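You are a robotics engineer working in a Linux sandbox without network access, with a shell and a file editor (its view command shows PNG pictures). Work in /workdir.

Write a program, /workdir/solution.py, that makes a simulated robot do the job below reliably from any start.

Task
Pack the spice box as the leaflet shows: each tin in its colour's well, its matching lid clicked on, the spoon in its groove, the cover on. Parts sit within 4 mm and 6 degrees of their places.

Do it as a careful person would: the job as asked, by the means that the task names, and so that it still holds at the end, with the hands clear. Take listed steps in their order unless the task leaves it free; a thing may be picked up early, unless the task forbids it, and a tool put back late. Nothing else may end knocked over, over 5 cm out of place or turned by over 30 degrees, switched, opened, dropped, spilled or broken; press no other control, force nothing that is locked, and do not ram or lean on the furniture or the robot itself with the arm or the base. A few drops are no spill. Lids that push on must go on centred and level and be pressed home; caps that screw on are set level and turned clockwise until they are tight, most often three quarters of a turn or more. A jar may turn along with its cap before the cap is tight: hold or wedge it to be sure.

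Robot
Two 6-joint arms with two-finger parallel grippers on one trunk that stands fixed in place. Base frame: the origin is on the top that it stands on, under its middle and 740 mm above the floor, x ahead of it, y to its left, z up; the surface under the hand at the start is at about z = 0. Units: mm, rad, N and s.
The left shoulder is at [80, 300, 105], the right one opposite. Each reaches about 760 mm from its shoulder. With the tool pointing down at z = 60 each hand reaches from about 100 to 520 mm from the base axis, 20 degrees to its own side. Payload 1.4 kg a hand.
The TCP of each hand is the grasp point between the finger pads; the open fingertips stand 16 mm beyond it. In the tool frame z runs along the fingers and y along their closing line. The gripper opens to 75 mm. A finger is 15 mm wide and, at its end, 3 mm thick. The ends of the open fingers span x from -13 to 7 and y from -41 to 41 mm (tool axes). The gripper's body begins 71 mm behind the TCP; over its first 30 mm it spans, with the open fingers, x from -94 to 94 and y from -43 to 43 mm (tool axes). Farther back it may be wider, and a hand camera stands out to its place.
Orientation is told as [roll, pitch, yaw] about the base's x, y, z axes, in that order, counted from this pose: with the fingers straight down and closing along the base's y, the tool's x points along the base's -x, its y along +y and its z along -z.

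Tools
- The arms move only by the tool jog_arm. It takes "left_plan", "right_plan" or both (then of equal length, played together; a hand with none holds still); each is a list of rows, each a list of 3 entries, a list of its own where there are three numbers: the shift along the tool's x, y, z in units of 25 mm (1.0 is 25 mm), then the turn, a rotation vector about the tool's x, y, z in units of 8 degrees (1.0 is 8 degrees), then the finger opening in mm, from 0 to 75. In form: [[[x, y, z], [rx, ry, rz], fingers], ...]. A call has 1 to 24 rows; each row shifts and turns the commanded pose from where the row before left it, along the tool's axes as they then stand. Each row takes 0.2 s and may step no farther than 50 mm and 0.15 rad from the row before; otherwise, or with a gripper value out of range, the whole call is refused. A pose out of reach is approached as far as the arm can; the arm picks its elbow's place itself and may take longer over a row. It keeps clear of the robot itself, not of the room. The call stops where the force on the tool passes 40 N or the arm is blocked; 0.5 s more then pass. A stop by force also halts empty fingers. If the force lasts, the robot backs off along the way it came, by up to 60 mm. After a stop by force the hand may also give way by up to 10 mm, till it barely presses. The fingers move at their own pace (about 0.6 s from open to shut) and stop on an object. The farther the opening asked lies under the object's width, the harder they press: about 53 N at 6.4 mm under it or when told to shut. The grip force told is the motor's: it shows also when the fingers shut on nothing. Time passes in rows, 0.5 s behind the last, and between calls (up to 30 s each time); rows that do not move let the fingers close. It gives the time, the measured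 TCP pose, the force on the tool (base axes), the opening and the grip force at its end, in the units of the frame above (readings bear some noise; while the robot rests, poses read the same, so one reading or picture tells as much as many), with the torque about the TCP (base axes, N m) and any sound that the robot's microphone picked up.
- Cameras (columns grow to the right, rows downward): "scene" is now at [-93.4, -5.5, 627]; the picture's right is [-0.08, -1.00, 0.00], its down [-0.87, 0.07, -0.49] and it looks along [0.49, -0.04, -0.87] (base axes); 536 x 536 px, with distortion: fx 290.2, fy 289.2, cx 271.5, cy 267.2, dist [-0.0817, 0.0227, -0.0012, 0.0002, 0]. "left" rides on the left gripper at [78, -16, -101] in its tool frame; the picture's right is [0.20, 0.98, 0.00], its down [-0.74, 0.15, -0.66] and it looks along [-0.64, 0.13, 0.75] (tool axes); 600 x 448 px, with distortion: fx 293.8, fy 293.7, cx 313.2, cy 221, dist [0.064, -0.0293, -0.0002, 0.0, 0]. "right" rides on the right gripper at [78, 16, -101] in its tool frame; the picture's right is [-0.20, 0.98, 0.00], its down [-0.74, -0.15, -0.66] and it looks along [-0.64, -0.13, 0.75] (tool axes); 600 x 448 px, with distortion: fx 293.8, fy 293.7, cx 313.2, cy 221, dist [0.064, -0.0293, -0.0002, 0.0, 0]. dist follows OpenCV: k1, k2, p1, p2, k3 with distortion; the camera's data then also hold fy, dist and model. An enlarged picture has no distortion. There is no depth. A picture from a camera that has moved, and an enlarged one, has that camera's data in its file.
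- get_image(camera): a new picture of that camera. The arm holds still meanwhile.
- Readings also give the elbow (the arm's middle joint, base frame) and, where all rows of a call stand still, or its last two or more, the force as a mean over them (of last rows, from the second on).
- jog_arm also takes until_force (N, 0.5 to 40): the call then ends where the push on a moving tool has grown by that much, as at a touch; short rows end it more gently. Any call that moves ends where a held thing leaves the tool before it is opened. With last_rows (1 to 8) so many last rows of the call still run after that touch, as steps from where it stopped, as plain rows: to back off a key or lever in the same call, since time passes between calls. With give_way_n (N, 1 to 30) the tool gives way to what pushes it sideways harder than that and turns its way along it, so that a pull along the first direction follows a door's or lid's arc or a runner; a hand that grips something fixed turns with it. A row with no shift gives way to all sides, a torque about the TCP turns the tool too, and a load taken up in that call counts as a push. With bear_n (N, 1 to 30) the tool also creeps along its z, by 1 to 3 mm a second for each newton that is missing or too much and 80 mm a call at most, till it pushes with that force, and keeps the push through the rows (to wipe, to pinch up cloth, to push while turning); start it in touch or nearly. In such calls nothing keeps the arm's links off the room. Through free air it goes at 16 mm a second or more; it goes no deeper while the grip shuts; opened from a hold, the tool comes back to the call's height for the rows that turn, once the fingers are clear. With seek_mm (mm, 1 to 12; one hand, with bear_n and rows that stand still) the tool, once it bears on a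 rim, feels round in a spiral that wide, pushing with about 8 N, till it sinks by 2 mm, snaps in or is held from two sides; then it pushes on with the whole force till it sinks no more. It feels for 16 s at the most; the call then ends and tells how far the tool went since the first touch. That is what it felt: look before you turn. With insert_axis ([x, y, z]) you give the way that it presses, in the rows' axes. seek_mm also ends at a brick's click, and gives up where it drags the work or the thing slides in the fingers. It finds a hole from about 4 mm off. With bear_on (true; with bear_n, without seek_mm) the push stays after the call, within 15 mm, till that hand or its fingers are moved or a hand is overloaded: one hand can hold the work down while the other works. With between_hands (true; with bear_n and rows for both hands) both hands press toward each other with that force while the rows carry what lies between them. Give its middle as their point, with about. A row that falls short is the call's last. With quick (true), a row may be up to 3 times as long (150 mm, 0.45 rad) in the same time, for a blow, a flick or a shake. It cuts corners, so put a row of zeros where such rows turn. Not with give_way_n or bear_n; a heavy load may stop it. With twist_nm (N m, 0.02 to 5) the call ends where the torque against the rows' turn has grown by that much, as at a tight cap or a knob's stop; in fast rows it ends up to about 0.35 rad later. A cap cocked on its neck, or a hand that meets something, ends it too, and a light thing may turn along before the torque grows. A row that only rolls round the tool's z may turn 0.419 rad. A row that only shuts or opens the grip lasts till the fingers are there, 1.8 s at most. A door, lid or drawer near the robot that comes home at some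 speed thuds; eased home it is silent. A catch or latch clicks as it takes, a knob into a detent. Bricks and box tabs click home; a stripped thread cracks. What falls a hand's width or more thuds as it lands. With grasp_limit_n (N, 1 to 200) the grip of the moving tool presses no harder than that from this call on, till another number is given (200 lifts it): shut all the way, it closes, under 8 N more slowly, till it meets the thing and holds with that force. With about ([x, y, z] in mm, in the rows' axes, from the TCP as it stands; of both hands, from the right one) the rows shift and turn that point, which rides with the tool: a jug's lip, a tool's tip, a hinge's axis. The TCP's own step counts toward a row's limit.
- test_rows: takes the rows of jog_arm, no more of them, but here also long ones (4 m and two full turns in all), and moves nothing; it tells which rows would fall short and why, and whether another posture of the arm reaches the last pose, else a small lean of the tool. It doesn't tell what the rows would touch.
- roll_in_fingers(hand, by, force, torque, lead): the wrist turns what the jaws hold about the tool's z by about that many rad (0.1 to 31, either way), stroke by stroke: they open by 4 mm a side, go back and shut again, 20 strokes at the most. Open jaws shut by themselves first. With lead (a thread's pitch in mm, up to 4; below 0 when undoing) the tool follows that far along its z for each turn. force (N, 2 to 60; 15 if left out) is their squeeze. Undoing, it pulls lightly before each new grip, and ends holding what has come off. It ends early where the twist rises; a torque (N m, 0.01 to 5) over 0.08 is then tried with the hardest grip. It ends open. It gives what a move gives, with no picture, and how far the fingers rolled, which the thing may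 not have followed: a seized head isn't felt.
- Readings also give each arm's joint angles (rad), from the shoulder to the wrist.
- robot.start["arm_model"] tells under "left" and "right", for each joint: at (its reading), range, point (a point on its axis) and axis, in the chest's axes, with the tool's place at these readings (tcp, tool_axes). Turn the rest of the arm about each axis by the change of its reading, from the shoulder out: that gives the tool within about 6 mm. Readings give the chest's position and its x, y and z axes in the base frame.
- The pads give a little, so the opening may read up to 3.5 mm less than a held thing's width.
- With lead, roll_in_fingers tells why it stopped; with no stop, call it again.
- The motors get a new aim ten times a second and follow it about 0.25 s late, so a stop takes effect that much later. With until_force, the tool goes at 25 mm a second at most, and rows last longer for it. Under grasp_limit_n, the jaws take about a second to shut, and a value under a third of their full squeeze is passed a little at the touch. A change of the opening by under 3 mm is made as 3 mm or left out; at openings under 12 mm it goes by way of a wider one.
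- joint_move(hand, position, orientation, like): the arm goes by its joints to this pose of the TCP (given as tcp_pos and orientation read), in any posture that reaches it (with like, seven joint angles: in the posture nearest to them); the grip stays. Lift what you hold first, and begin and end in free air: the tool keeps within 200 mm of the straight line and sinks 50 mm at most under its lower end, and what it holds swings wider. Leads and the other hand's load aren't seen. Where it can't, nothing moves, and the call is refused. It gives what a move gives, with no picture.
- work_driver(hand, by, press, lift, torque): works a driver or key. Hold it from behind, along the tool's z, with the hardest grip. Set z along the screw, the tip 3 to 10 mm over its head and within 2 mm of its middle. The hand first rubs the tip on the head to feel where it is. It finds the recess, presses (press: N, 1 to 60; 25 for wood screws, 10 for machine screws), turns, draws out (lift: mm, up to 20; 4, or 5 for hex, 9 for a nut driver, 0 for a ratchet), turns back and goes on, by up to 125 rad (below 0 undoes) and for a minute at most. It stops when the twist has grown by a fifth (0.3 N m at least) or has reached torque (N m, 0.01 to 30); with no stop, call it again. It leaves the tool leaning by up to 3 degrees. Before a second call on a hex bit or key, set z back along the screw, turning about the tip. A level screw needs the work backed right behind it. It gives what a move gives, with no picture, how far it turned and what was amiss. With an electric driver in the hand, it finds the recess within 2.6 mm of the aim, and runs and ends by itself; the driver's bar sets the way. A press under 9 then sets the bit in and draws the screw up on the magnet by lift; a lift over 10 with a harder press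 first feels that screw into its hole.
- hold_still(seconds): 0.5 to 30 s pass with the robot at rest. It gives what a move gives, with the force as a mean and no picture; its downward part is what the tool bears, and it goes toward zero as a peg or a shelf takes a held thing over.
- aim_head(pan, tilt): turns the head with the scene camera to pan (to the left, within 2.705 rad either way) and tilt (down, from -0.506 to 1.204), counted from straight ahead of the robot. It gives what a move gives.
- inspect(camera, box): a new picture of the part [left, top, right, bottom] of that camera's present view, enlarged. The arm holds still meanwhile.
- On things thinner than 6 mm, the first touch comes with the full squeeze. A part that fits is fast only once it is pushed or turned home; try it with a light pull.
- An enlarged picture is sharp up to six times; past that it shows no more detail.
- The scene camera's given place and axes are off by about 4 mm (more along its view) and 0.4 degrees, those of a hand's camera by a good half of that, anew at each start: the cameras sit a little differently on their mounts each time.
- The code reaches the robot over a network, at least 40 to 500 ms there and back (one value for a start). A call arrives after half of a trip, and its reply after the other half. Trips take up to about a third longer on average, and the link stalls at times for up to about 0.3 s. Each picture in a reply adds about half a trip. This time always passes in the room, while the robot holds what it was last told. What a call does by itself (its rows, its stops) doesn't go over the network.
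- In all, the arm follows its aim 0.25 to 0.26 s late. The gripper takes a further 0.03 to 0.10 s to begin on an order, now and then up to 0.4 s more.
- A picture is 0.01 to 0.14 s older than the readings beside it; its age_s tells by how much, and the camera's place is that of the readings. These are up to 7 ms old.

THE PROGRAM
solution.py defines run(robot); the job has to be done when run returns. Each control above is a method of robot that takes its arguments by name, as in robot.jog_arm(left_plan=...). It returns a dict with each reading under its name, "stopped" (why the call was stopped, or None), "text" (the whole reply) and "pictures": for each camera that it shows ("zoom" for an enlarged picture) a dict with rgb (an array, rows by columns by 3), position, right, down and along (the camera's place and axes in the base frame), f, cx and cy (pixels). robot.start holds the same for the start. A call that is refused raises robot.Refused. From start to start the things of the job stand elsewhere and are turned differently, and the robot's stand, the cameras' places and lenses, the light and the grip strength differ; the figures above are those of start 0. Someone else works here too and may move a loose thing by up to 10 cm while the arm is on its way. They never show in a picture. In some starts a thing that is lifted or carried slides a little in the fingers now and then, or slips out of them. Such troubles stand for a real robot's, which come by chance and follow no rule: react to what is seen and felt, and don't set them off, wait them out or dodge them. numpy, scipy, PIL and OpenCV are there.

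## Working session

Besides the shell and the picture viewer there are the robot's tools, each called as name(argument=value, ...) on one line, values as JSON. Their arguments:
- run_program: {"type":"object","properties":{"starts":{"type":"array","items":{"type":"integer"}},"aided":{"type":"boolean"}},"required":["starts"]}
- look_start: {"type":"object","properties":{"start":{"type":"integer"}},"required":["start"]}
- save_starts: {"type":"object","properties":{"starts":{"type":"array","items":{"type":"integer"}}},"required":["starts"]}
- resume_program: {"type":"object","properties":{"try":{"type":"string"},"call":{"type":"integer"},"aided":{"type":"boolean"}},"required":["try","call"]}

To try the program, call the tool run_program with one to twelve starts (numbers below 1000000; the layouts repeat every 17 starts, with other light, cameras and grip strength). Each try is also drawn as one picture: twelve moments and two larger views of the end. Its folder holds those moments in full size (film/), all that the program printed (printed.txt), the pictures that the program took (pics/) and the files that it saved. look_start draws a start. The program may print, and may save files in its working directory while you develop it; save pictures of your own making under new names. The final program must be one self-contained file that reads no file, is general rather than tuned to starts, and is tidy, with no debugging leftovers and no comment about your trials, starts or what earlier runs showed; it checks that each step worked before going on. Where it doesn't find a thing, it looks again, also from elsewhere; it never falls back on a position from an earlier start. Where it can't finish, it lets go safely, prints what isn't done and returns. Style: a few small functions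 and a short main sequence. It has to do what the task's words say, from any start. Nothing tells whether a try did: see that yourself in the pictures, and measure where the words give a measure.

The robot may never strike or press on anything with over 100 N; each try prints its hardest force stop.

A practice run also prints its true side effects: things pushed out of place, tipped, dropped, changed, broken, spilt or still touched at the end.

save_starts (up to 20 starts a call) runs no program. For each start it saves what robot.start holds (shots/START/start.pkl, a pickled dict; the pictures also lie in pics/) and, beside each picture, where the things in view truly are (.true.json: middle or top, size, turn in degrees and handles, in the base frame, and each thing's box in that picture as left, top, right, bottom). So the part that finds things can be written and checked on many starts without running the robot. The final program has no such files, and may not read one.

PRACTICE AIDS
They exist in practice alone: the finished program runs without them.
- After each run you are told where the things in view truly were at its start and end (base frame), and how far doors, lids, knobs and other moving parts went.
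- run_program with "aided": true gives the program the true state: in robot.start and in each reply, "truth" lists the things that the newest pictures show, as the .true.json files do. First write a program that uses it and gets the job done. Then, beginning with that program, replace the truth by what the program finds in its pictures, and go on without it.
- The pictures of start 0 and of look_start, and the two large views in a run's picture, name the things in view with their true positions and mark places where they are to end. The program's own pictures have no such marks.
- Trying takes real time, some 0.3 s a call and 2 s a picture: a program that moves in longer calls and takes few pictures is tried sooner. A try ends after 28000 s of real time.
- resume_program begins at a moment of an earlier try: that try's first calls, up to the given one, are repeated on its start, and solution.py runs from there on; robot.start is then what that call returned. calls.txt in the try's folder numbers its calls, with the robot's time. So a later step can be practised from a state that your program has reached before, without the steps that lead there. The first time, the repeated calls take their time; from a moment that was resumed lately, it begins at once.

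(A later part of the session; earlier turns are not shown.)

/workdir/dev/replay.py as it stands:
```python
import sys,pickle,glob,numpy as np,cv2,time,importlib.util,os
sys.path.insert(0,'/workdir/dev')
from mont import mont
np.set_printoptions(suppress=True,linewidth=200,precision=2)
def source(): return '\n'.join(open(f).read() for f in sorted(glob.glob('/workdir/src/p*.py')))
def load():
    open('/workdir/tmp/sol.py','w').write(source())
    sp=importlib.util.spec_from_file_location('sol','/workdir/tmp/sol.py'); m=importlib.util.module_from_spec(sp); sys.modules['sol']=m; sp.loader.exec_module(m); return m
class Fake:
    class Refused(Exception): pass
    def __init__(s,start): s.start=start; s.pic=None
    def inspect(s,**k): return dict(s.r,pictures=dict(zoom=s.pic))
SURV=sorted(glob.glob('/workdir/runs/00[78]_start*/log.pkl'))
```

```bash
cd /workdir && cat src/p5*; cat dev/build.sh dev/tail.py dev/show.py
```

```text
# ---------------------------------------------------------------- the job

# Where each hand goes to look over the table: position, yaw and lean. It waits at the last.
LOOKOUTS = {
    "left": [((170, 130, 180), -58, 5), ((100, 140, 140), -25, 0), ((330, 200, 170), -20, 10), ((340, 110, 170), 0, 15),
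             ((400, 150, 150), -60, 20), ((500, 270, 140), 10, 20), ((470, 380, 140), 20, 20), ((230, 320, 160), 55, 10),
             ((300, 330, 200), 5, 10)],
    "right": [((150, -170, 180), 55, 5), ((150, -140, 160), 10, 10), ((330, -20, 160), 15, 15), ((340, 40, 160), 50, 20),
              ((420, 20, 150), 60, 30), ((300, -200, 180), 30, 10), ((500, -320, 140), -55, 30), ((300, -410, 160), -60, 10),
              ((210, -310, 140), -55, 10), ((300, -310, 200), 0, 10)],
}
HOVER = 45


def position(pose):
    return pose[:3, 3]


class Bench:
    """The arms and all that is known to stand on the table."""

    def __init__(self, robot):
        self.arms = self.left, self.right = Arm(robot, "left"), Arm(robot, "right")
        self.busy, self.table = None, None
        self.posts = [Post(np.zeros(3), 60, 600)] + [Post(arm.points[0], 45, 250) for arm in self.arms]
        self.box, self.cover = Box(), Cover()
        self.parts = [kind(colour) for row in ROWS for kind in (Tin, Lid) for colour in row] + [Spoon(), self.cover]

    def others(self, *these):
        return [thing for thing in [self.box, *self.parts] if thing.pose is not None and thing not in these]

    # ---- moving

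    def route(self, arm, goal):
        """Poses that lead to goal, just high enough to pass over everything."""
        points = arm.outline(max(arm.width, arm.grip))
        if arm.load:
            points = np.r_[points, loop(arm.load.solids(arm.hold)[0][:16], 12)[:, :3]]
        for height in range(60, 230, 10):
            way = arm.swing(*[raised(pose, max(0, height - pose[2, 3])) for pose in (arm.pose, goal)])
            swept = np.array([carry(pose, points) for pose in way])
            if all(thing.distance(swept).min() > 14 for thing in self.others(arm.load)):
                break
        return way + [goal]

    def travel(self, arm, goal):
        self.clear_for(arm)
        arm.anchor()
        if not arm.move(*self.route(arm, goal)):
            raise Trouble(f"the {arm.side} arm was stopped on its way")

    def clear_for(self, arm):
        """Send the other arm to where it waits."""
        if self.busy not in (None, arm):
            self.travel(self.busy, hand_pose(*LOOKOUTS[self.busy.side][-1]))
        self.busy = arm

    def usable(self, arm, thing, place, hands, opening, costs=0):
        """Numbers of those hand poses round the thing at place that are free and in reach, the roomiest and easiest first."""
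        outline = arm.outline(opening)
        points = np.array([carry(hand, outline) for hand in hands])
        around = [other for other in self.others(thing) + self.posts if other.distance(position(place)) > 0]
        room = np.min([other.distance(points).min(1) for other in around], axis=0)
        easiest = [hand_pose(position(hand), np.degrees(heading(position(hand) - arm.points[0])), 20) for hand in hands]
        strain = np.array([abs(gap(easy, hand)[5]) for easy, hand in zip(easiest, hands)])
        for k in np.argsort(8 * strain + costs - np.minimum(room, 14)):
            if room[k] > 1 and strain[k] < 1.8 and arm.posture(raised(hands[k], HOVER))[1] and arm.posture(hands[k])[1]:
                yield k

    def landings(self, arm, thing, hold, goal):
        """Poses in which the arm can set the thing down at goal."""
        goals = [goal @ upright((0, 0, 0), spin) for spin in np.radians(thing.spins)]
        return (goals[k] for k in self.usable(arm, thing, goal, [goal @ inv(hold) for goal in goals], thing.width + 12))

    def passable(self, arm, hand):
        self.clear_for(arm)
        return arm.allows(*self.route(arm, raised(hand, HOVER)), hand)

    def plan(self, arm, thing, leans, goals):
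        """A hand pose for taking the thing, its pose in that hand, and the first goal it can be brought to."""
        for lean in leans:
            hands, holds = zip(*[(thing.pose @ hand, hold) for hand, hold in thing.grasps(lean)])
            askew = np.array([norm(gap(thing.pose, hand @ hold)[3:]) for hand, hold in zip(hands, holds)])
            for k in islice(self.usable(arm, thing, thing.pose, hands, thing.opening, 30 * askew), 10):
                goal = next((goal for goal in goals if next(self.landings(arm, thing, holds[k], goal), None) is not None), None)
                if goal is not None and self.passable(arm, hands[k]):
                    return arm, hands[k], holds[k], goal
        return None

    def free_places(self, thing):
        """Bare places on the table that both arms reach, the roomiest first."""
        yaw = heading(self.box.pose[:3, 0])
        places = [upright(spot, yaw) for spot in block(range(200, 340, 20), range(-160, 100, 20), self.table[:1, 2])]
        points = np.array([loop(thing.solids(place)[0][:16], 12)[:, :3] for place in places])
        room = np.min([other.distance(points).min(1) for other in self.others(thing) + self.posts], axis=0)
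        far = np.array([max(norm(position(place) - arm.points[0]) for arm in self.arms) for place in places])
        return [places[k] for k in np.argsort(0.2 * far - np.minimum(room, 45))[:5] if room[k] > 10]

    # ---- finding

    def spot(self, views, things, middle=0, radius=np.inf):
        """Find things in pictures. Where two claim one place, the better match has it."""
        spots = self.table[norm(self.table - middle, axis=1) < radius]
        for thing in things:
            thing.pose = None
        for other in self.others():
            spots = spots[other.distance(spots) > 8]
        finds = []
        for view in views:
            view.hide([big.solids(big.pose)[0] for big in (self.box, self.cover) if big.pose is not None], 0)
            near = spots[norm(spots - position(view.pose), axis=1) < 420]
            finds += [(*find(view, thing, near), thing) for thing in things]
            view.maps.clear()
        for score, pose, thing in sorted(finds, key=lambda find: -find[0]):
            if thing.pose is None and score > thing.doubt and all(other.distance(position(pose)) > 8 for other in self.others()):
                thing.pose = pose

    def survey(self):
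        """Look over the whole table, calibrate both arms on the box, and find the parts."""
        shots, sightings = [], []
        for arm in self.arms:
            arm.move(raised(arm.pose, 40))
            for lookout in LOOKOUTS[arm.side]:
                self.travel(arm, hand_pose(*lookout))
                view = arm.look()
                shots.append((arm, arm.joints, view))
                found = find_box(view, self.box, upright((400, 110, 0)))
                if found.share > 0.7 and found.count > 90:
                    sightings.append((arm, arm.joints, view, found.pose))
        self.box.pose = calibrate(self.arms, sightings)
        self.table = block(range(30, 740, 4), range(-520, 520, 4), [self.box.pose[2, 3]])
        for arm, joints, view in shots:
            view.pose = arm.forward(joints + arm.offsets)[0] @ arm.mount
        for things in ([self.cover], self.parts[:-1]):
            self.spot([view for _, _, view in shots], things)

    def search(self, thing):
        views = []
        for arm in self.arms:
            arm.grip = 75
            for lookout in LOOKOUTS[arm.side]:
                self.travel(arm, hand_pose(*lookout))
                views.append(arm.look())
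        self.spot(views, [thing])
        if thing.pose is None:
            raise Trouble(f"the {thing.name} is not to be seen")

    def place_box(self, pose):
        self.box.pose = pose
        for part in self.parts:
            if part.packed:
                part.pose = pose @ part.seat

    def find_box_again(self, view):
        found = refit(view, self.box, self.box.pose, (3, 3, 2, 0.2, 0.2, 0.5))
        self.place_box(upright(position(found.pose), heading(found.pose[:3, 0])))

    # ---- handling

    def check_hold(self, arm):
        if abs(arm.width - arm.load.width) > 5:
            arm.load.pose = None
            raise Trouble(f"the {arm.load.name} is not in the fingers")

    def look_at_load(self, arm):
        """Measure how the load sits in the fingers; returns the picture with the load blanked out."""
        self.check_hold(arm)
        pose = arm.pose @ arm.hold
        view = arm.look(position(pose))
        found = refit(view, arm.load, pose, (3, 2, 3, 3, 5, 3))
        arm.hold = inv(arm.pose) @ found.pose
        view.hide(arm.load.solids(found.pose))
        return view

    def pick(self, arm, thing, hand, hold):
        arm.grip, planned = thing.opening, position(thing.pose)
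        self.travel(arm, raised(hand, HOVER))
        self.spot([arm.look()], [thing], planned, 140)
        if thing.pose is None or norm(position(thing.pose) - planned) > 15:
            raise Trouble(f"the {thing.name} is not where it was")
        for height in (20, 0, 0):
            goal = frame(position(thing.pose) - planned + UP * height) @ hand
            if norm(gap(arm.pose, goal)[:3]) < 2.5:
                break
            if not arm.move(goal, stride=15):
                raise Trouble(f"the fingers met something at the {thing.name}")
            found = refit(arm.look(position(thing.pose)), thing, thing.pose, (3, 3, 3, 0.3, 0.3, 2))
            if found.share < 0.25:
                raise Trouble(f"the {thing.name} is not where it was")
            thing.pose = found.pose
        arm.stay(1, grip=0)
        arm.load, arm.hold = thing, hold
        self.check_hold(arm)
        arm.move(raised(arm.pose, 25), stride=15)
        self.look_at_load(arm)

    def approach(self, arm, goal):
        """Bring the load over goal, turned as suits the hand best; returns that pose."""
        for landing in self.landings(arm, arm.load, arm.hold, goal):
            if self.passable(arm, landing @ inv(arm.hold)):
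                self.travel(arm, raised(landing, HOVER) @ inv(arm.hold))
                return landing
        raise Trouble(f"the {arm.load.name} can't be brought to its place")

    def let_go(self, arm):
        arm.load.pose = arm.pose @ arm.hold
        arm.stay(3, grip=arm.width + 12)
        arm.load = None
        arm.move(raised(arm.pose, HOVER), stride=15)

    def set_down(self, arm, place):
        thing, place = arm.load, self.approach(arm, place)
        self.look_at_load(arm)
        arm.move(raised(place, 8) @ inv(arm.hold), stride=15)
        arm.move(raised(place, -3) @ inv(arm.hold), stride=4, touch=True)
        self.check_hold(arm)
        self.let_go(arm)
        thing.pose = place

    def seat(self, arm):
        """Line the load up over its seat by sight, lower it, and check that it is home."""
        thing = arm.load
        seat = inv(self.box.pose) @ self.approach(arm, self.box.pose @ thing.seat)
        for height in (thing.depth + 15, thing.depth + 6, thing.depth + 5, thing.depth + 5):
            self.find_box_again(self.look_at_load(arm))
            goal = raised(self.box.pose @ seat, height)
            miss = gap(arm.pose @ arm.hold, goal)
            if norm(miss[:2]) < 1.5 and abs(miss[2]) < 4:
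                break
            arm.move(goal @ inv(arm.hold), stride=15)
        arm.heard = ""
        arm.move(raised(self.box.pose @ seat, -4) @ inv(arm.hold), stride=4, touch=True)
        if isinstance(thing, Lid):
            self.click(arm)
        elif gap(self.box.pose @ seat, arm.pose @ arm.hold)[2] > 4:
            raise Trouble(f"the {thing.name} does not go in")
        self.check_hold(arm)
        self.let_go(arm)
        self.confirm(arm, thing)

    def click(self, arm):
        for force in (14, 22, 30, 36):
            if "snap" not in arm.heard:
                arm.stay(6, bear_n=force, insert_axis=[float(part) for part in -arm.pose[2, :3]])
        if "snap" not in arm.heard:
            raise Trouble(f"the {arm.load.name} does not click")

    def confirm(self, arm, thing):
        thing.packed = True
        view = arm.look(position(thing.pose), 1.5)
        self.find_box_again(view)
        found = refit(view, thing, thing.pose, (2, 2, 3, 3, 3, 3))
        if isinstance(thing, (Tin, Lid)):
            self.box.tops[thing.colour] = thing

    def recover(self):
        """Put down whatever a hand still holds, and lift the hands."""
        for arm in self.arms:
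            if arm.load and arm.load.pose is not None:
                arm.move(raised(arm.pose, 25), stride=15)
                self.set_down(arm, self.free_places(arm.load)[0])
            arm.load = None

    def advance(self, thing):
        """Bring a part to its seat or, if the left arm can't, to a place from where it can."""
        if thing.pose is None:
            self.search(thing)
        direct = self.plan(self.left, thing, thing.leans, [self.box.pose @ thing.seat])
        nearest = min(self.arms, key=lambda arm: norm(position(thing.pose) - arm.points[0]))
        plan = direct or self.plan(nearest, thing, (*thing.leans, 35, 0, 40, -10, 45, -20, 50), self.free_places(thing))
        if plan is None:
            thing.pose = None
            raise Trouble(f"no hand can take the {thing.name}")
        arm, hand, hold, goal = plan
        self.pick(arm, thing, hand, hold)
        if direct:
            self.seat(arm)
        else:
            self.set_down(arm, goal)

    def pack(self, thing):
        for _ in range(6):
            try:
                self.recover()
                self.advance(thing)
            except Trouble as trouble:
                print(trouble)
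            if thing.packed:
                return True
        return False


def run(robot):
    bench = Bench(robot)
    bench.survey()
    for part in bench.parts:
        if not bench.pack(part):
            break
    bench.recover()
    bench.clear_for(None)
    missing = [part.name for part in bench.parts if not part.packed]
    print("Not packed: " + ", ".join(missing) if missing else "The spice box is packed.")
#!/bin/bash
# build.sh [experiment.py]  -> solution.py with the development wrappers;  build.sh final -> the plain program
cd /workdir
if [ "$1" = final ]; then python -c "import sys;sys.path.insert(0,'dev');import replay;open('solution.py','w').write(replay.source())"
else python -c "import sys;sys.path.insert(0,'dev');import replay;open('solution.py','w').write(replay.source())"; cat $1 dev/tail.py >> solution.py </dev/null; fi
python -m py_compile solution.py && wc -l solution.py


# ======== development wrappers (not part of the final program)
import pickle as _pk, sys as _sys, traceback as _tb, time as _time
np.set_printoptions(suppress=True, linewidth=200, precision=1)
LOG = []
_OUT = open("out.txt", "w")
_T = [0.0, 0]
def say(*a):
    print(f"{_T[0]:6.1f} #{_T[1]}", *[f"{x:.2f}" if isinstance(x, float) else x for x in a], file=_OUT, flush=True)
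class _Proxy:
    def __init__(s, r): s._r = r; s.start = r.start; s.Refused = r.Refused; s.truth = None
    def __getattr__(s, name):
        def call(**k):
            r = getattr(s._r, name)(**k); _T[1] += 1
            _T[0] = r.get("t", _T[0])
            if r.get("truth"): s.truth = r["truth"]
            odd = {a: b for a, b in r.items() if not a.startswith(("left_", "right_", "chest", "left joints", "right joints")) and a not in ("text", "t", "pictures", "truth") and b is not None}
            if name == "test_rows":
                if "would fall short" in r["text"]: say("   > test_rows", r["text"][:150])
            elif odd and name != "inspect": say("   >", name, {a: b for a, b in k.items() if "plan" not in a and a != "insert_axis"}, odd)
            return r
        return call
_vinit = View.__init__
def _vi(s, picture, pose, balance, *a, **k):
    _vinit(s, picture, pose, balance, *a, **k); s.id = len(LOG)
    LOG.append(dict(pic={a: b for a, b in picture.items() if a != "rgb"}, call=_T[1], pose=pose, balance=balance, t=_T[0], fits=[]))
View.__init__ = _vi
_look = Arm.look
def _lk(s, *a, **k):
    v = _look(s, *a, **k); LOG[v.id].update(clear=cv2.imencode(".png", np.uint8(v.clear))[1], side=s.side, joints=s.joints, hand=s.pose, width=s.width, who=_sys._getframe(1).f_code.co_name); return v
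Arm.look = _lk
_refit = refit
def refit(view, thing, pose, spread, *a, **k):
    F = _refit(view, thing, pose, spread, *a, **k); who = _sys._getframe(1).f_code.co_name
    LOG[view.id]["pose"] = view.pose
    if who != "find" or showing(view, thing, F.pose) > .3:
        LOG[view.id]["fits"].append(dict(name=thing.name, who=who, model={p: np.float32(e) for p, e in thing.model(carry(inv(pose), view.pose[:3, 3])).items()}, prior=pose, spread=spread, pose=F.pose, share=F.share, count=F.count, clear=cv2.imencode(".png", np.uint8(view.clear))[1]))
    if who not in ("find", "find_box"):
        g = gap(pose, F.pose); say("      fit", who, thing.name, f"v{view.id} {F.share:.2f}/{F.count} sc{showing(view, thing, F.pose):.2f}", "d", g[:3], np.degrees(g[3:]), "at", F.pose[:3, 3])
    return F
_move = Arm.move
MOVES = []
def _mv(s, *p, **k):
    r = _move(s, *p, **k); g = gap(p[-1], s.pose); MOVES.append((s.side, _T[0], *s.dbg, g, s.width, k, s.joints))
    say("      move", s.side[0], _sys._getframe(1).f_code.co_name, p[-1][:3, 3], "err", g[:3], np.degrees(g[3:]), "F", s.reply[s.side + "_wrist_force"], "w", s.width); return r
Arm.move = _mv
def _ypl(P):
    e = Rotation.from_matrix(P[:3, :3] @ np.diag([-1, 1, -1])).as_euler("xyz", degrees=True); return f"yaw {e[2]:.0f} lean {-e[1]:.0f} roll {e[0]:.0f}"
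def _wrap(name, before=None, after=None):
    f = getattr(Bench, name)
    def g(s, *a, **k):
        if before: before(s, *a, **k)
        try: r = f(s, *a, **k)
        except Trouble as e:
            if name in ("advance", "recover"): say("TROUBLE", e)
            raise
        if after: after(s, *a, **k)
        return r
    setattr(Bench, name, g)
_wrap("advance", lambda s, t: say("== advance", t.name, None if t.pose is None else t.pose[:3, 3]))
_wrap("recover")
_wrap("search", lambda s, t: say("  SEARCH", t.name))
_wrap("pick", lambda s, arm, t, hand, hold: say("  pick", arm.side, t.name, hand[:3, 3], _ypl(hand)))
_wrap("seat", lambda s, arm: say("  seat", arm.load.name))
_wrap("set_down", lambda s, arm, p: say("  set_down", arm.load.name, p[:3, 3]))
_wrap("let_go", lambda s, arm: say("  let_go", _ypl(arm.pose), "in box", (inv(s.box.pose @ arm.load.seat) @ arm.pose @ arm.hold)[:3, 3], "F", arm.reply[arm.side + "_wrist_force"]))
_wrap("spot", None, lambda s, v, ts, *a: say("   spot", *[f"{t.name}{None if t.pose is None else t.pose[:3, 3].round().astype(int)}" for t in ts]))
_wrap("survey", None, lambda s: LOG[0].update(box=s.box.pose, offsets=[a.offsets for a in s.arms], mounts=[a.mount for a in s.arms], found={t.name: t.pose for t in s.parts}) or say("box", s.box.pose[:3, 3], np.degrees(heading(s.box.pose[:3, 0])), *[np.degrees(a.offsets) for a in s.arms]))
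_run = run
def run(robot):
    try: _run(_Proxy(robot))
    except Exception: say(_tb.format_exc()); print("CRASH", _tb.format_exc()[-300:])
    _pk.dump(MOVES, open("moves.pkl", "wb")); _pk.dump(LOG, open("log.pkl", "wb"))
# show.py run ids... : overlays of logged fits
import sys; sys.path.insert(0,'/workdir/dev')
from replay import *
class Lazy(dict):
    def __missing__(s,k): return cv2.imread(s['file'])[...,::-1].copy()
def views(run,S=None):
    S=S or load(); d=sorted(glob.glob(f'/workdir/runs/{run}*'))[0]; out=pickle.load(open(d+'/log.pkl','rb'))
    files=sorted(glob.glob(d+'/pics/*_zoom.png'),key=lambda f:int(os.path.basename(f).split('_')[0])); calls=sorted({l['call'] for l in out})
    for l in out: l['pic']=Lazy(l['pic'],file=files[calls.index(l['call'])-len(calls)])
    return S,out
def view(S,l):
    v=S.View(l['pic'],l['pose'],l['balance'])
    if 'clear' in l: v.clear=np.float32(cv2.imdecode(l['clear'],0))
    return v
def overlay(S,l,fits=None):
    v=S.View(l['pic'],l['pose'],l['balance']); im=l['pic']['rgb']
    for f in (l['fits'] if fits is None else fits):
        for p,e in f['model'].items():
            for u in v.outline(e,f['pose'])[0]: cv2.circle(im,tuple(np.clip(u,-999,999).round().astype(int)),1,(0,255,0) if f['share']>.5 else (255,0,255),-1)
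    return im
if __name__=='__main__':
    S=load(); ims=[]; L=None
    for a in sys.argv[1:]:
        if '_' in a: L=views(a,S)[1]; continue
        if a.startswith('t'): t=float(a[1:]); i=int(np.argmin([abs(l['t']-t)-1e-6*k for k,l in enumerate(L)]))
        else: i=int(a)
        im=overlay(S,L[i]); cv2.putText(im,f"{i} t{L[i]['t']:.0f}",(4,20),0,.7,(255,255,255),2); ims.append(im)
    n=len(ims); mont(ims,'/workdir/tmp/a.png',min(n,2) if n in(1,2,4) else 3 if n<=9 else 4,1 if n<=4 else .8 if n<=9 else .65)
```

View /workdir/start0/pics/000_scene.png

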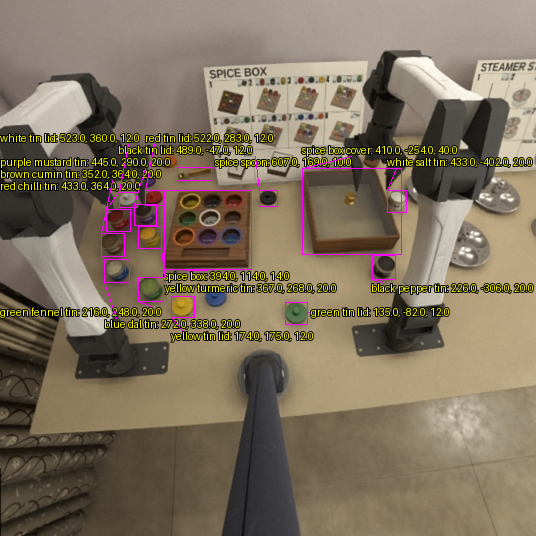

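```bash
cd /workdir && cat dev/replay.py dev/surveyed.py dev/dry.py tmp/t12.py tmp/refit.py; ls shots | head -30; grep -v "move . travel" runs/014_start11/out.txt | sed -n 1,60p | cut -c1-200
```

```text
import sys,pickle,glob,numpy as np,cv2,time,importlib.util,os
sys.path.insert(0,'/workdir/dev')
from mont import mont
np.set_printoptions(suppress=True,linewidth=200,precision=2)
def source(): return '\n'.join(open(f).read() for f in sorted(glob.glob('/workdir/src/p*.py')))
def load():
    open('/workdir/tmp/sol.py','w').write(source())
    sp=importlib.util.spec_from_file_location('sol','/workdir/tmp/sol.py'); m=importlib.util.module_from_spec(sp); sys.modules['sol']=m; sp.loader.exec_module(m); return m
class Fake:
    class Refused(Exception): pass
    def __init__(s,start): s.start=start; s.pic=None
    def inspect(s,**k): return dict(s.r,pictures=dict(zoom=s.pic))
SURV=sorted(glob.glob('/workdir/runs/00[78]_start*/log.pkl'))
from replay import *
VERB=os.environ.get('VERB')
def surveyed(S,f,cache={}):
    d=pickle.load(open(f,'rb')); R=Fake(d['start']); arms=[]; sights=[]; Ls=[]; B=S.Box()
    def look(A,l): R.r=l['r'];R.pic=l['pic'];A.note(l['r']); return A.look()
    for side,near,ks in(('left',-1,(0,1,2)),('right',-4,(0,1))):
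        A=S.Arm(R,side); arms.append(A); L=[l for l in d['log'] if l['side']==side]; Ls.append(L)
        look(A,L[near])
        for k in range(len(L)):
            v=look(A,L[k]); F=S.find_box(v,B,S.upright((400,110,0)))
            if VERB: print(side[0],k,f'{F.share:.2f}',F.count,end='|')
            if F.share>.55 and F.count>70: sights.append((A,A.joints,v,F.pose))
    box=S.calibrate(arms,sights)
    truth={}
    for l in d['log']:
        for t in l['truth']: truth[t['name']]=t
    return arms,box,[look(A,l) for A,L in zip(arms,Ls) for l in L],truth
def draw(view,model,pose,im=None,col=(0,255,0)):
    if im is None:
        im=np.clip(view.colour*[150,132,110],0,255).astype(np.uint8); im[view.clear<.5]//=2
    for p,e in model.items():
        uv,n=view.outline(e,pose)
        for u in uv: cv2.circle(im,tuple(np.clip(u,-999,999).round().astype(int)),0,col,-1)
    return im
# dry run of the planning and moving code against a perfect arm with perfect sight
import sys; sys.path.insert(0,'/workdir/dev')
from replay import *
S=load()
D=pickle.load(open('/workdir/tmp/surv.pkl','rb'))
for k in map(int,sys.argv[1:]):
    f,box,views,truth=D[k]; start=pickle.load(open(f,'rb'))['start']
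    class R:
        def test_rows(s,**k): return dict(text='')
    r=R(); r.start=start; B=S.Bench(r); B.box.pose=box; B.table=S.block(range(30,740,4),range(-520,520,4),[box[2,3]])
    for v in views: v.colour=v.colour.astype(np.float32); v.clear=v.clear.astype(np.float32); v.maps={}
    t0=time.time(); B.spot(views,[B.cover]); B.spot(views,B.parts[:-1]); print(f,time.time()-t0)
    B.clear_for=lambda a:None
    for t in B.parts:
        if t.pose is None: print(t.name,'MISSING'); continue
        for n in range(2):
            t0=time.time()
            direct=B.plan(B.left,t,t.leans,[box@t.seat]); near=min(B.arms,key=lambda a:np.linalg.norm(t.pose[:3,3]-a.points[0]))
            p=direct or B.plan(near,t,(*t.leans,35,40,45,50),B.free_places(t))
            if p is None: print(t.name,t.pose[:3,3],'NO PLAN'); break
            arm,hand,hold,goal=p; e=S.Rotation.from_matrix(hand[:3,:3]@np.diag([-1,1,-1])).as_euler('xyz',degrees=True)
            room=min(o.distance(S.carry(hand,arm.outline(t.opening))).min() for o in B.others(t)+B.posts)
            print(f'{t.name:11}',t.pose[:2,3].round(),arm.side,e.round(),f'room {room:.0f}','' if direct else goal[:2,3],f'{time.time()-t0:.1f}s')
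            t.pose=goal
            if direct: break
    for v in views: v.colour=None
import sys; sys.path.insert(0,'dev')
from surveyed import *
from multiprocessing import Pool
S=load()
def job(k):
    f,box,views,truth=pickle.load(open('tmp/surv.pkl','rb'))[k]
    tb=truth['spice box']; T=box@S.inv(S.upright((*tb['centre'][:2],0),np.radians(tb['yaw']+90)))
    tp={n.split()[0]+(' lid' if 'lid' in n else ' tin'):S.carry(T,[*t['centre'][:2],0]) for n,t in truth.items() if 'tin' in n}
    tp['spoon']=S.carry(T,[*truth['spice spoon']['centre'][:2],0]); tp['cover']=S.carry(T,[*truth['spice box cover']['centre'][:2],0])
    class R: start=pickle.load(open(f,'rb'))['start']
    B=S.Bench(R); B.box.pose=box; B.table=S.block(range(30,740,4),range(-520,520,4),[box[2,3]])
    for v in views: v.colour=v.colour.astype(np.float32); v.clear=v.clear.astype(np.float32); v.maps={}
    rec={}; find=S.find
    def f2(v,t,s): r=find(v,t,s); rec.setdefault(t.name,[]).append(r); return r
    S.find=f2; B.spot(views,[B.cover]); B.spot(views,B.parts[:-1]); S.find=find; out={}
    for t in B.parts:
        p=tp.get(t.name); 
        if p is None: out[t.name]=(max(s for s,_ in rec[t.name]),None,t.pose is not None,0); continue
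        ok=lambda P:P is not None and np.linalg.norm(P[:2,3]-p[:2])<20
        out[t.name]=(max([s for s,P in rec[t.name] if ok(P)]+[0]),max([s for s,P in rec[t.name] if not ok(P)]+[0]),ok(t.pose),np.linalg.norm(t.pose[:2,3]-p[:2]) if ok(t.pose) else 0)
    return out
O=Pool(2).map(job,range(12))
for n in O[0]: print(f'{n:11}',' '.join(f"{o[n][0]*100:2.0f}/{'--' if o[n][1] is None else format(o[n][1]*100,'2.0f')}{' ' if o[n][2] else '!'}" for o in O),f'maxerr {max(o[n][3] for o in O):.0f}')
# refit.py RUN name-regex [who]: redo the logged fits with the present code
import sys,re; sys.path.insert(0,'dev')
from show import *
S,L=views(sys.argv[1]); ims=[]
def make(n): return S.Tin(n.split()[0]) if n.endswith('tin') else S.Lid(n.split()[0]) if n.endswith('lid') else S.Spoon() if n=='spoon' else S.Cover()
for i,l in enumerate(L):
    for f in l['fits']:
        if f['name']=='box' or not re.search(sys.argv[2],f['name']) or l.get('who') in('survey','search'): continue
        th=make(f['name']); th.packed=f['who']=='confirm'; v=view(S,l); v.clear=np.float32(cv2.imdecode(f['clear'],0)); t0=time.time()
        p=S.upright(f['prior'][:3,3],S.heading(f['prior'][:3,0])) if 'sp' not in th.name else f['prior']
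        F=S.refit(v,th,p,f['spread'] if f['who']!='find' else (5,5,3,.3,.3,3)); H=np.linalg.inv(l['hand'])@F.pose
        print(i,th.name,f['who'][:7],f'{F.share:.2f}/{F.count}',F.pose[:3,3],np.degrees(F.pose[:2,2]),'old',f['pose'][:3,3],'hold',H[:3,3],f'{time.time()-t0:.2f}s')
        im=overlay(S,l,[dict(model=th.model(S.carry(S.inv(p),v.pose[:3,3])),pose=F.pose,share=1)]); u=v.project(F.pose[:3,3]+[0,0,15]); im=cv2.getRectSubPix(im,(300,300),tuple(map(float,u))); cv2.putText(im,str(i),(4,20),0,.6,(255,255,255)); ims.append(im)
mont(ims[:24],'tmp/a.png',6,1)
0
1
10
11
12
13
14
15
16
2
3
4
5
6
7
8
9
   0.9 #1       move l survey [397.  294.8 166.3] err [13.9  0.  -3.3] [-0.  -3.7 -0. ] F [-2.4, 0.4, -0.5] w 75.00
  28.6 #20       move r survey [ 397.2 -295.3  164.2] err [14.5  0.5 -2.7] [-0.  -4.   0.1] F [-3.2, 1.3, -1.2] w 75.00
  58.0 #41    spot cover[ 390 -258   -5]
  58.0 #41    spot red tin[426 353  -7] black tin[ 323 -400   -6] yellow tin[349 267  -9] red lid[498 258 -11] black lid[446 -65 -12] yellow lid[208 171  -8] brown tin[336 375  -6] white tin[ 383 -398
  58.0 #41 box [378.2  94.3  -5.7] -0.99 [ 1.1  0.8  0.4  1.1 -1.1  1.2] [-0.8  0.3  1.1  1.8 -0.7  0.9]
  58.0 #41 == advance red tin [425.9 352.6  -6.7]
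  75.7 #43   pick left red tin [421.6 351.6  35.5] yaw 13 lean 20 roll 0
  77.9 #45    spot red tin[427 355  -8]
  79.1 #46       move l pick [422.7 353.6  54.6] err [ 0.2 -0.3 -1. ] [-0.3  0.1 -0.1] F [-0.1, 0.4, 0.7] w 64.00
  79.1 #47       fit pick red tin v22 0.78/81 sc0.51 d [-0.5 -0.3  0.4] [-0.   0.1  0. ] at [426.5 354.3  -7.2]
  80.4 #48       move l pick [422.2 353.3  35.1] err [-0.3 -0.6 -0.9] [ 0.   0.1 -0.1] F [1.2, -0.3, -0.4] w 64.00
  80.4 #49       fit pick red tin v23 0.79/82 sc0.49 d [-0.2 -0.7  0.1] [0.1 0.2 0.1] at [426.4 353.6  -7. ]
  83.1 #51       move l pick [421.8 353.2  58.8] err [-1.1  0.1 -2.3] [-0.   0.2  0. ] F [0.6, 0.7, -1.0] w 42.20
  83.1 #52       fit look_at_load red tin v24 0.80/63 sc0.33 d [0.9 0.5 0.9] [ 0.3  0.1 -0.1] at [425.6 354.9  15.1]
  83.1 #52   seat red tin
  86.7 #55       fit look_at_load red tin v25 0.84/66 sc0.37 d [-0.1 -0.5  0.4] [ 0.  -0.  -0.1] at [451.6  31.3  47.4]
  86.7 #55       fit find_box_again box v25 0.98/47 sc0.19 d [-0.5 -1.2  0.6] [-0.1  0.1  0. ] at [377.7  93.1  -5.1]
  87.7 #56       move l seat [448.7  34.1  79.4] err [-2.2  1.7 -4.2] [0.5 0.8 0.1] F [2.9, -1.1, 0.6] w 42.20
  87.7 #57       fit look_at_load red tin v26 0.72/57 sc0.26 d [-0.5  0.6  1. ] [0.2 0.3 0.1] at [450.4  34.5  34.6]
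  87.7 #57       fit find_box_again box v26 0.79/44 sc0.21 d [ 1.1  0.4 -0.7] [-0.1  0.1  0. ] at [378.7  93.5  -5.8]
  88.8 #58       move l seat [450.6  34.1  69.2] err [0.2 0.7 1.8] [ 0.  0. -0.] F [0.8, 0.2, -0.5] w 42.20
  88.8 #59       fit look_at_load red tin v27 0.75/59 sc0.22 d [-0.2 -0.2  0.4] [-0. -0.  0.] at [454.7  32.7  30.5]
  88.8 #59       fit find_box_again box v27 0.77/40 sc0.22 d [-0.4  0.2  0.5] [-0.   0.   0.1] at [378.3  93.7  -5.3]
  91.3 #60       move l seat [450.3  34.5  39.7] err [ 0.3 -0.4  3.1] [-0.1 -0.2  0.1] F [-0.6, -0.3, 4.6] w 42.20
  91.3 #60   let_go yaw -31 lean 20 roll -0 in box [ 0.5 -0.4 -0.8] F [-0.6, -0.3, 4.6]
  94.2 #62       move l let_go [450.7  33.9  87.3] err [ 1.2  0.2 -0.9] [-0.2 -0.1 -0. ] F [0.5, -0.1, -0.5] w 54.20
  94.2 #63       fit find_box_again box v28 0.68/60 sc0.27 d [-0.  -0.3 -0.4] [-0.1  0.1 -0.1] at [378.3  93.3  -5.7]
  94.2 #63       fit confirm red tin v28 1.00/48 sc0.41 d [-0.7  0.   1.3] [-0.4  0.7 -0. ] at [453.7  32.2   3.6]
  94.2 #63 == advance black tin [ 322.5 -400.2   -5.8]
  98.4 #65   pick right black tin [ 318.2 -400.5   36.5] yaw 5 lean 20 roll -0
 100.5 #67    spot black tin[ 320 -404   -7]
 101.7 #68       move r pick [ 315.7 -404.7   55.7] err [-0.1 -0.1 -0.7] [ 0.  -0.3  0.2] F [0.0, 0.7, 0.5] w 64.00
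 101.7 #69       fit pick black tin v30 0.69/72 sc0.62 d [-0.9  0.2  0.5] [0.1 0.1 0.2] at [ 319.1 -404.2   -6. ]
 102.9 #70       move r pick [ 314.7 -404.5   36.2] err [ 0.5  0.7 -0.1] [ 0.  -0.   0.1] F [0.5, -0.7, 1.2] w 64.00
 102.9 #71       fit pick black tin v31 0.64/67 sc0.62 d [-0.1  1.1  0.6] [0.2 0.2 0.2] at [ 319.  -403.1   -5.3]
 105.6 #73       move r pick [ 314.9 -404.    60.2] err [-1.6  1.2 -1.5] [0.2 0.2 0.1] F [0.0, 0.3, -1.2] w 42.20
 105.6 #74       fit look_at_load black tin v32 0.69/55 sc0.57 d [-0.1  0.2  1.3] [ 0.7  0.7 -0.2] at [ 317.3 -402.1   17.8]
 105.6 #74   set_down black tin [200.  -40.   -5.7]
 110.0 #77       fit look_at_load black tin v33 0.75/60 sc0.56 d [-0.6  0.6 -0.4] [0.  0.2 0.1] at [199.1 -40.9  36.9]
 111.6 #78       move r set_down [197.  -43.7  43.5] err [-0.1 -0.2  0.3] [-0.2  0.3  0. ] F [0.9, 0.5, 0.4] w 42.20
 112.8 #79       move r set_down [197.  -43.7  32.5] err [-0.9 -0.8  4.5] [-0.3  0.3  0. ] F [-0.2, -1.4, 5.9] w 42.20
 112.8 #79   let_go yaw 60 lean 20 roll -1 in box [-254.4 -137.    -6.6] F [-0.2, -1.4, 5.9]
 116.2 #81       move r let_go [196.2 -44.6  82.3] err [-0.  -0.6 -0.2] [ 0.2 -0.1  0.1] F [-0.2, 0.6, -1.3] w 54.20
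 116.2 #81 == advance black tin [200.  -40.   -5.7]
 119.8 #83   pick left black tin [198.5 -35.8  36.5] yaw -71 lean 20 roll 0
 123.9 #85    spot black tin[197 -39  -8]
 125.2 #86       move l pick [195.1 -35.   54.6] err [0.7 0.5 0.3] [0.4 0.1 0.2] F [-1.1, 0.1, 0.0] w 64.20
 125.2 #87       fit pick black tin v35 0.62/65 sc0.67 d [-1.7  3.1  5.7] [-0.3  0.1 -0. ] at [194.8 -36.   -1.9]
 126.4 #88       move l pick [193.3 -31.8  40.3] err [ 0.1 -0.7  0.4] [-0.1  0.1  0. ] F [0.3, -0.8, 1.3] w 64.20
 126.4 #89       fit pick black tin v36 0.74/77 sc0.67 d [-0.5  0.3  0.8] [-0.2  0.4 -0.4] at [194.3 -35.7  -1.2]
 129.1 #91       move l pick [193.4 -32.9  65.3] err [ 1.9 -0.1  1.4] [-0.1 -0.   0.1] F [0.3, 0.4, -0.7] w 42.20
 129.1 #92       fit look_at_load black tin v37 0.80/66 sc0.56 d [-0.5  0.7  0.5] [-0.5  0.2  0.4] at [196.2 -36.8  25. ]
 129.1 #92   seat black tin
 132.1 #95       fit look_at_load black tin v38 0.90/75 sc0.59 d [ 0.6 -0.1  0.2] [-0.2 -0.3  0.4] at [456.5  92.1  50. ]
 132.1 #95       fit find_box_again box v38 0.85/68 sc0.22 d [-0.1 -0.3  0.4] [-0.1  0.1  0.6] at [378.2  93.1  -5.3]
 133.2 #96       move l seat [452.7  95.6  80.1] err [-0.7  0.3 -1.5] [ 0.2  0.2 -0. ] F [-0.5, -1.1, 0.3] w 42.20
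 133.2 #97       fit look_at_load black tin v39 0.86/71 sc0.55 d [ 0.6 -0.7  0.1] [-0.1 -0.2  0.7] at [454.9  92.3  36.3]
 133.2 #97       fit find_box_again box v39 0.72/54 sc0.19 d [-0.1 -0.3  0.1] [-0.1  0.   0. ] at [378.1  92.7  -5.2]
 134.3 #98       move l seat [452.3  95.6  71.5] err [ 0.1  0.1 -1.7] [-0.1  0.  -0. ] F [2.2, -1.2, 0.0] w 42.20
 134.3 #99       fit look_at_load black tin v40 0.84/70 sc0.57 d [-0.5  0.3  0. ] [0.  0.1 0.4] at [454.7  92.8  27.1]
```

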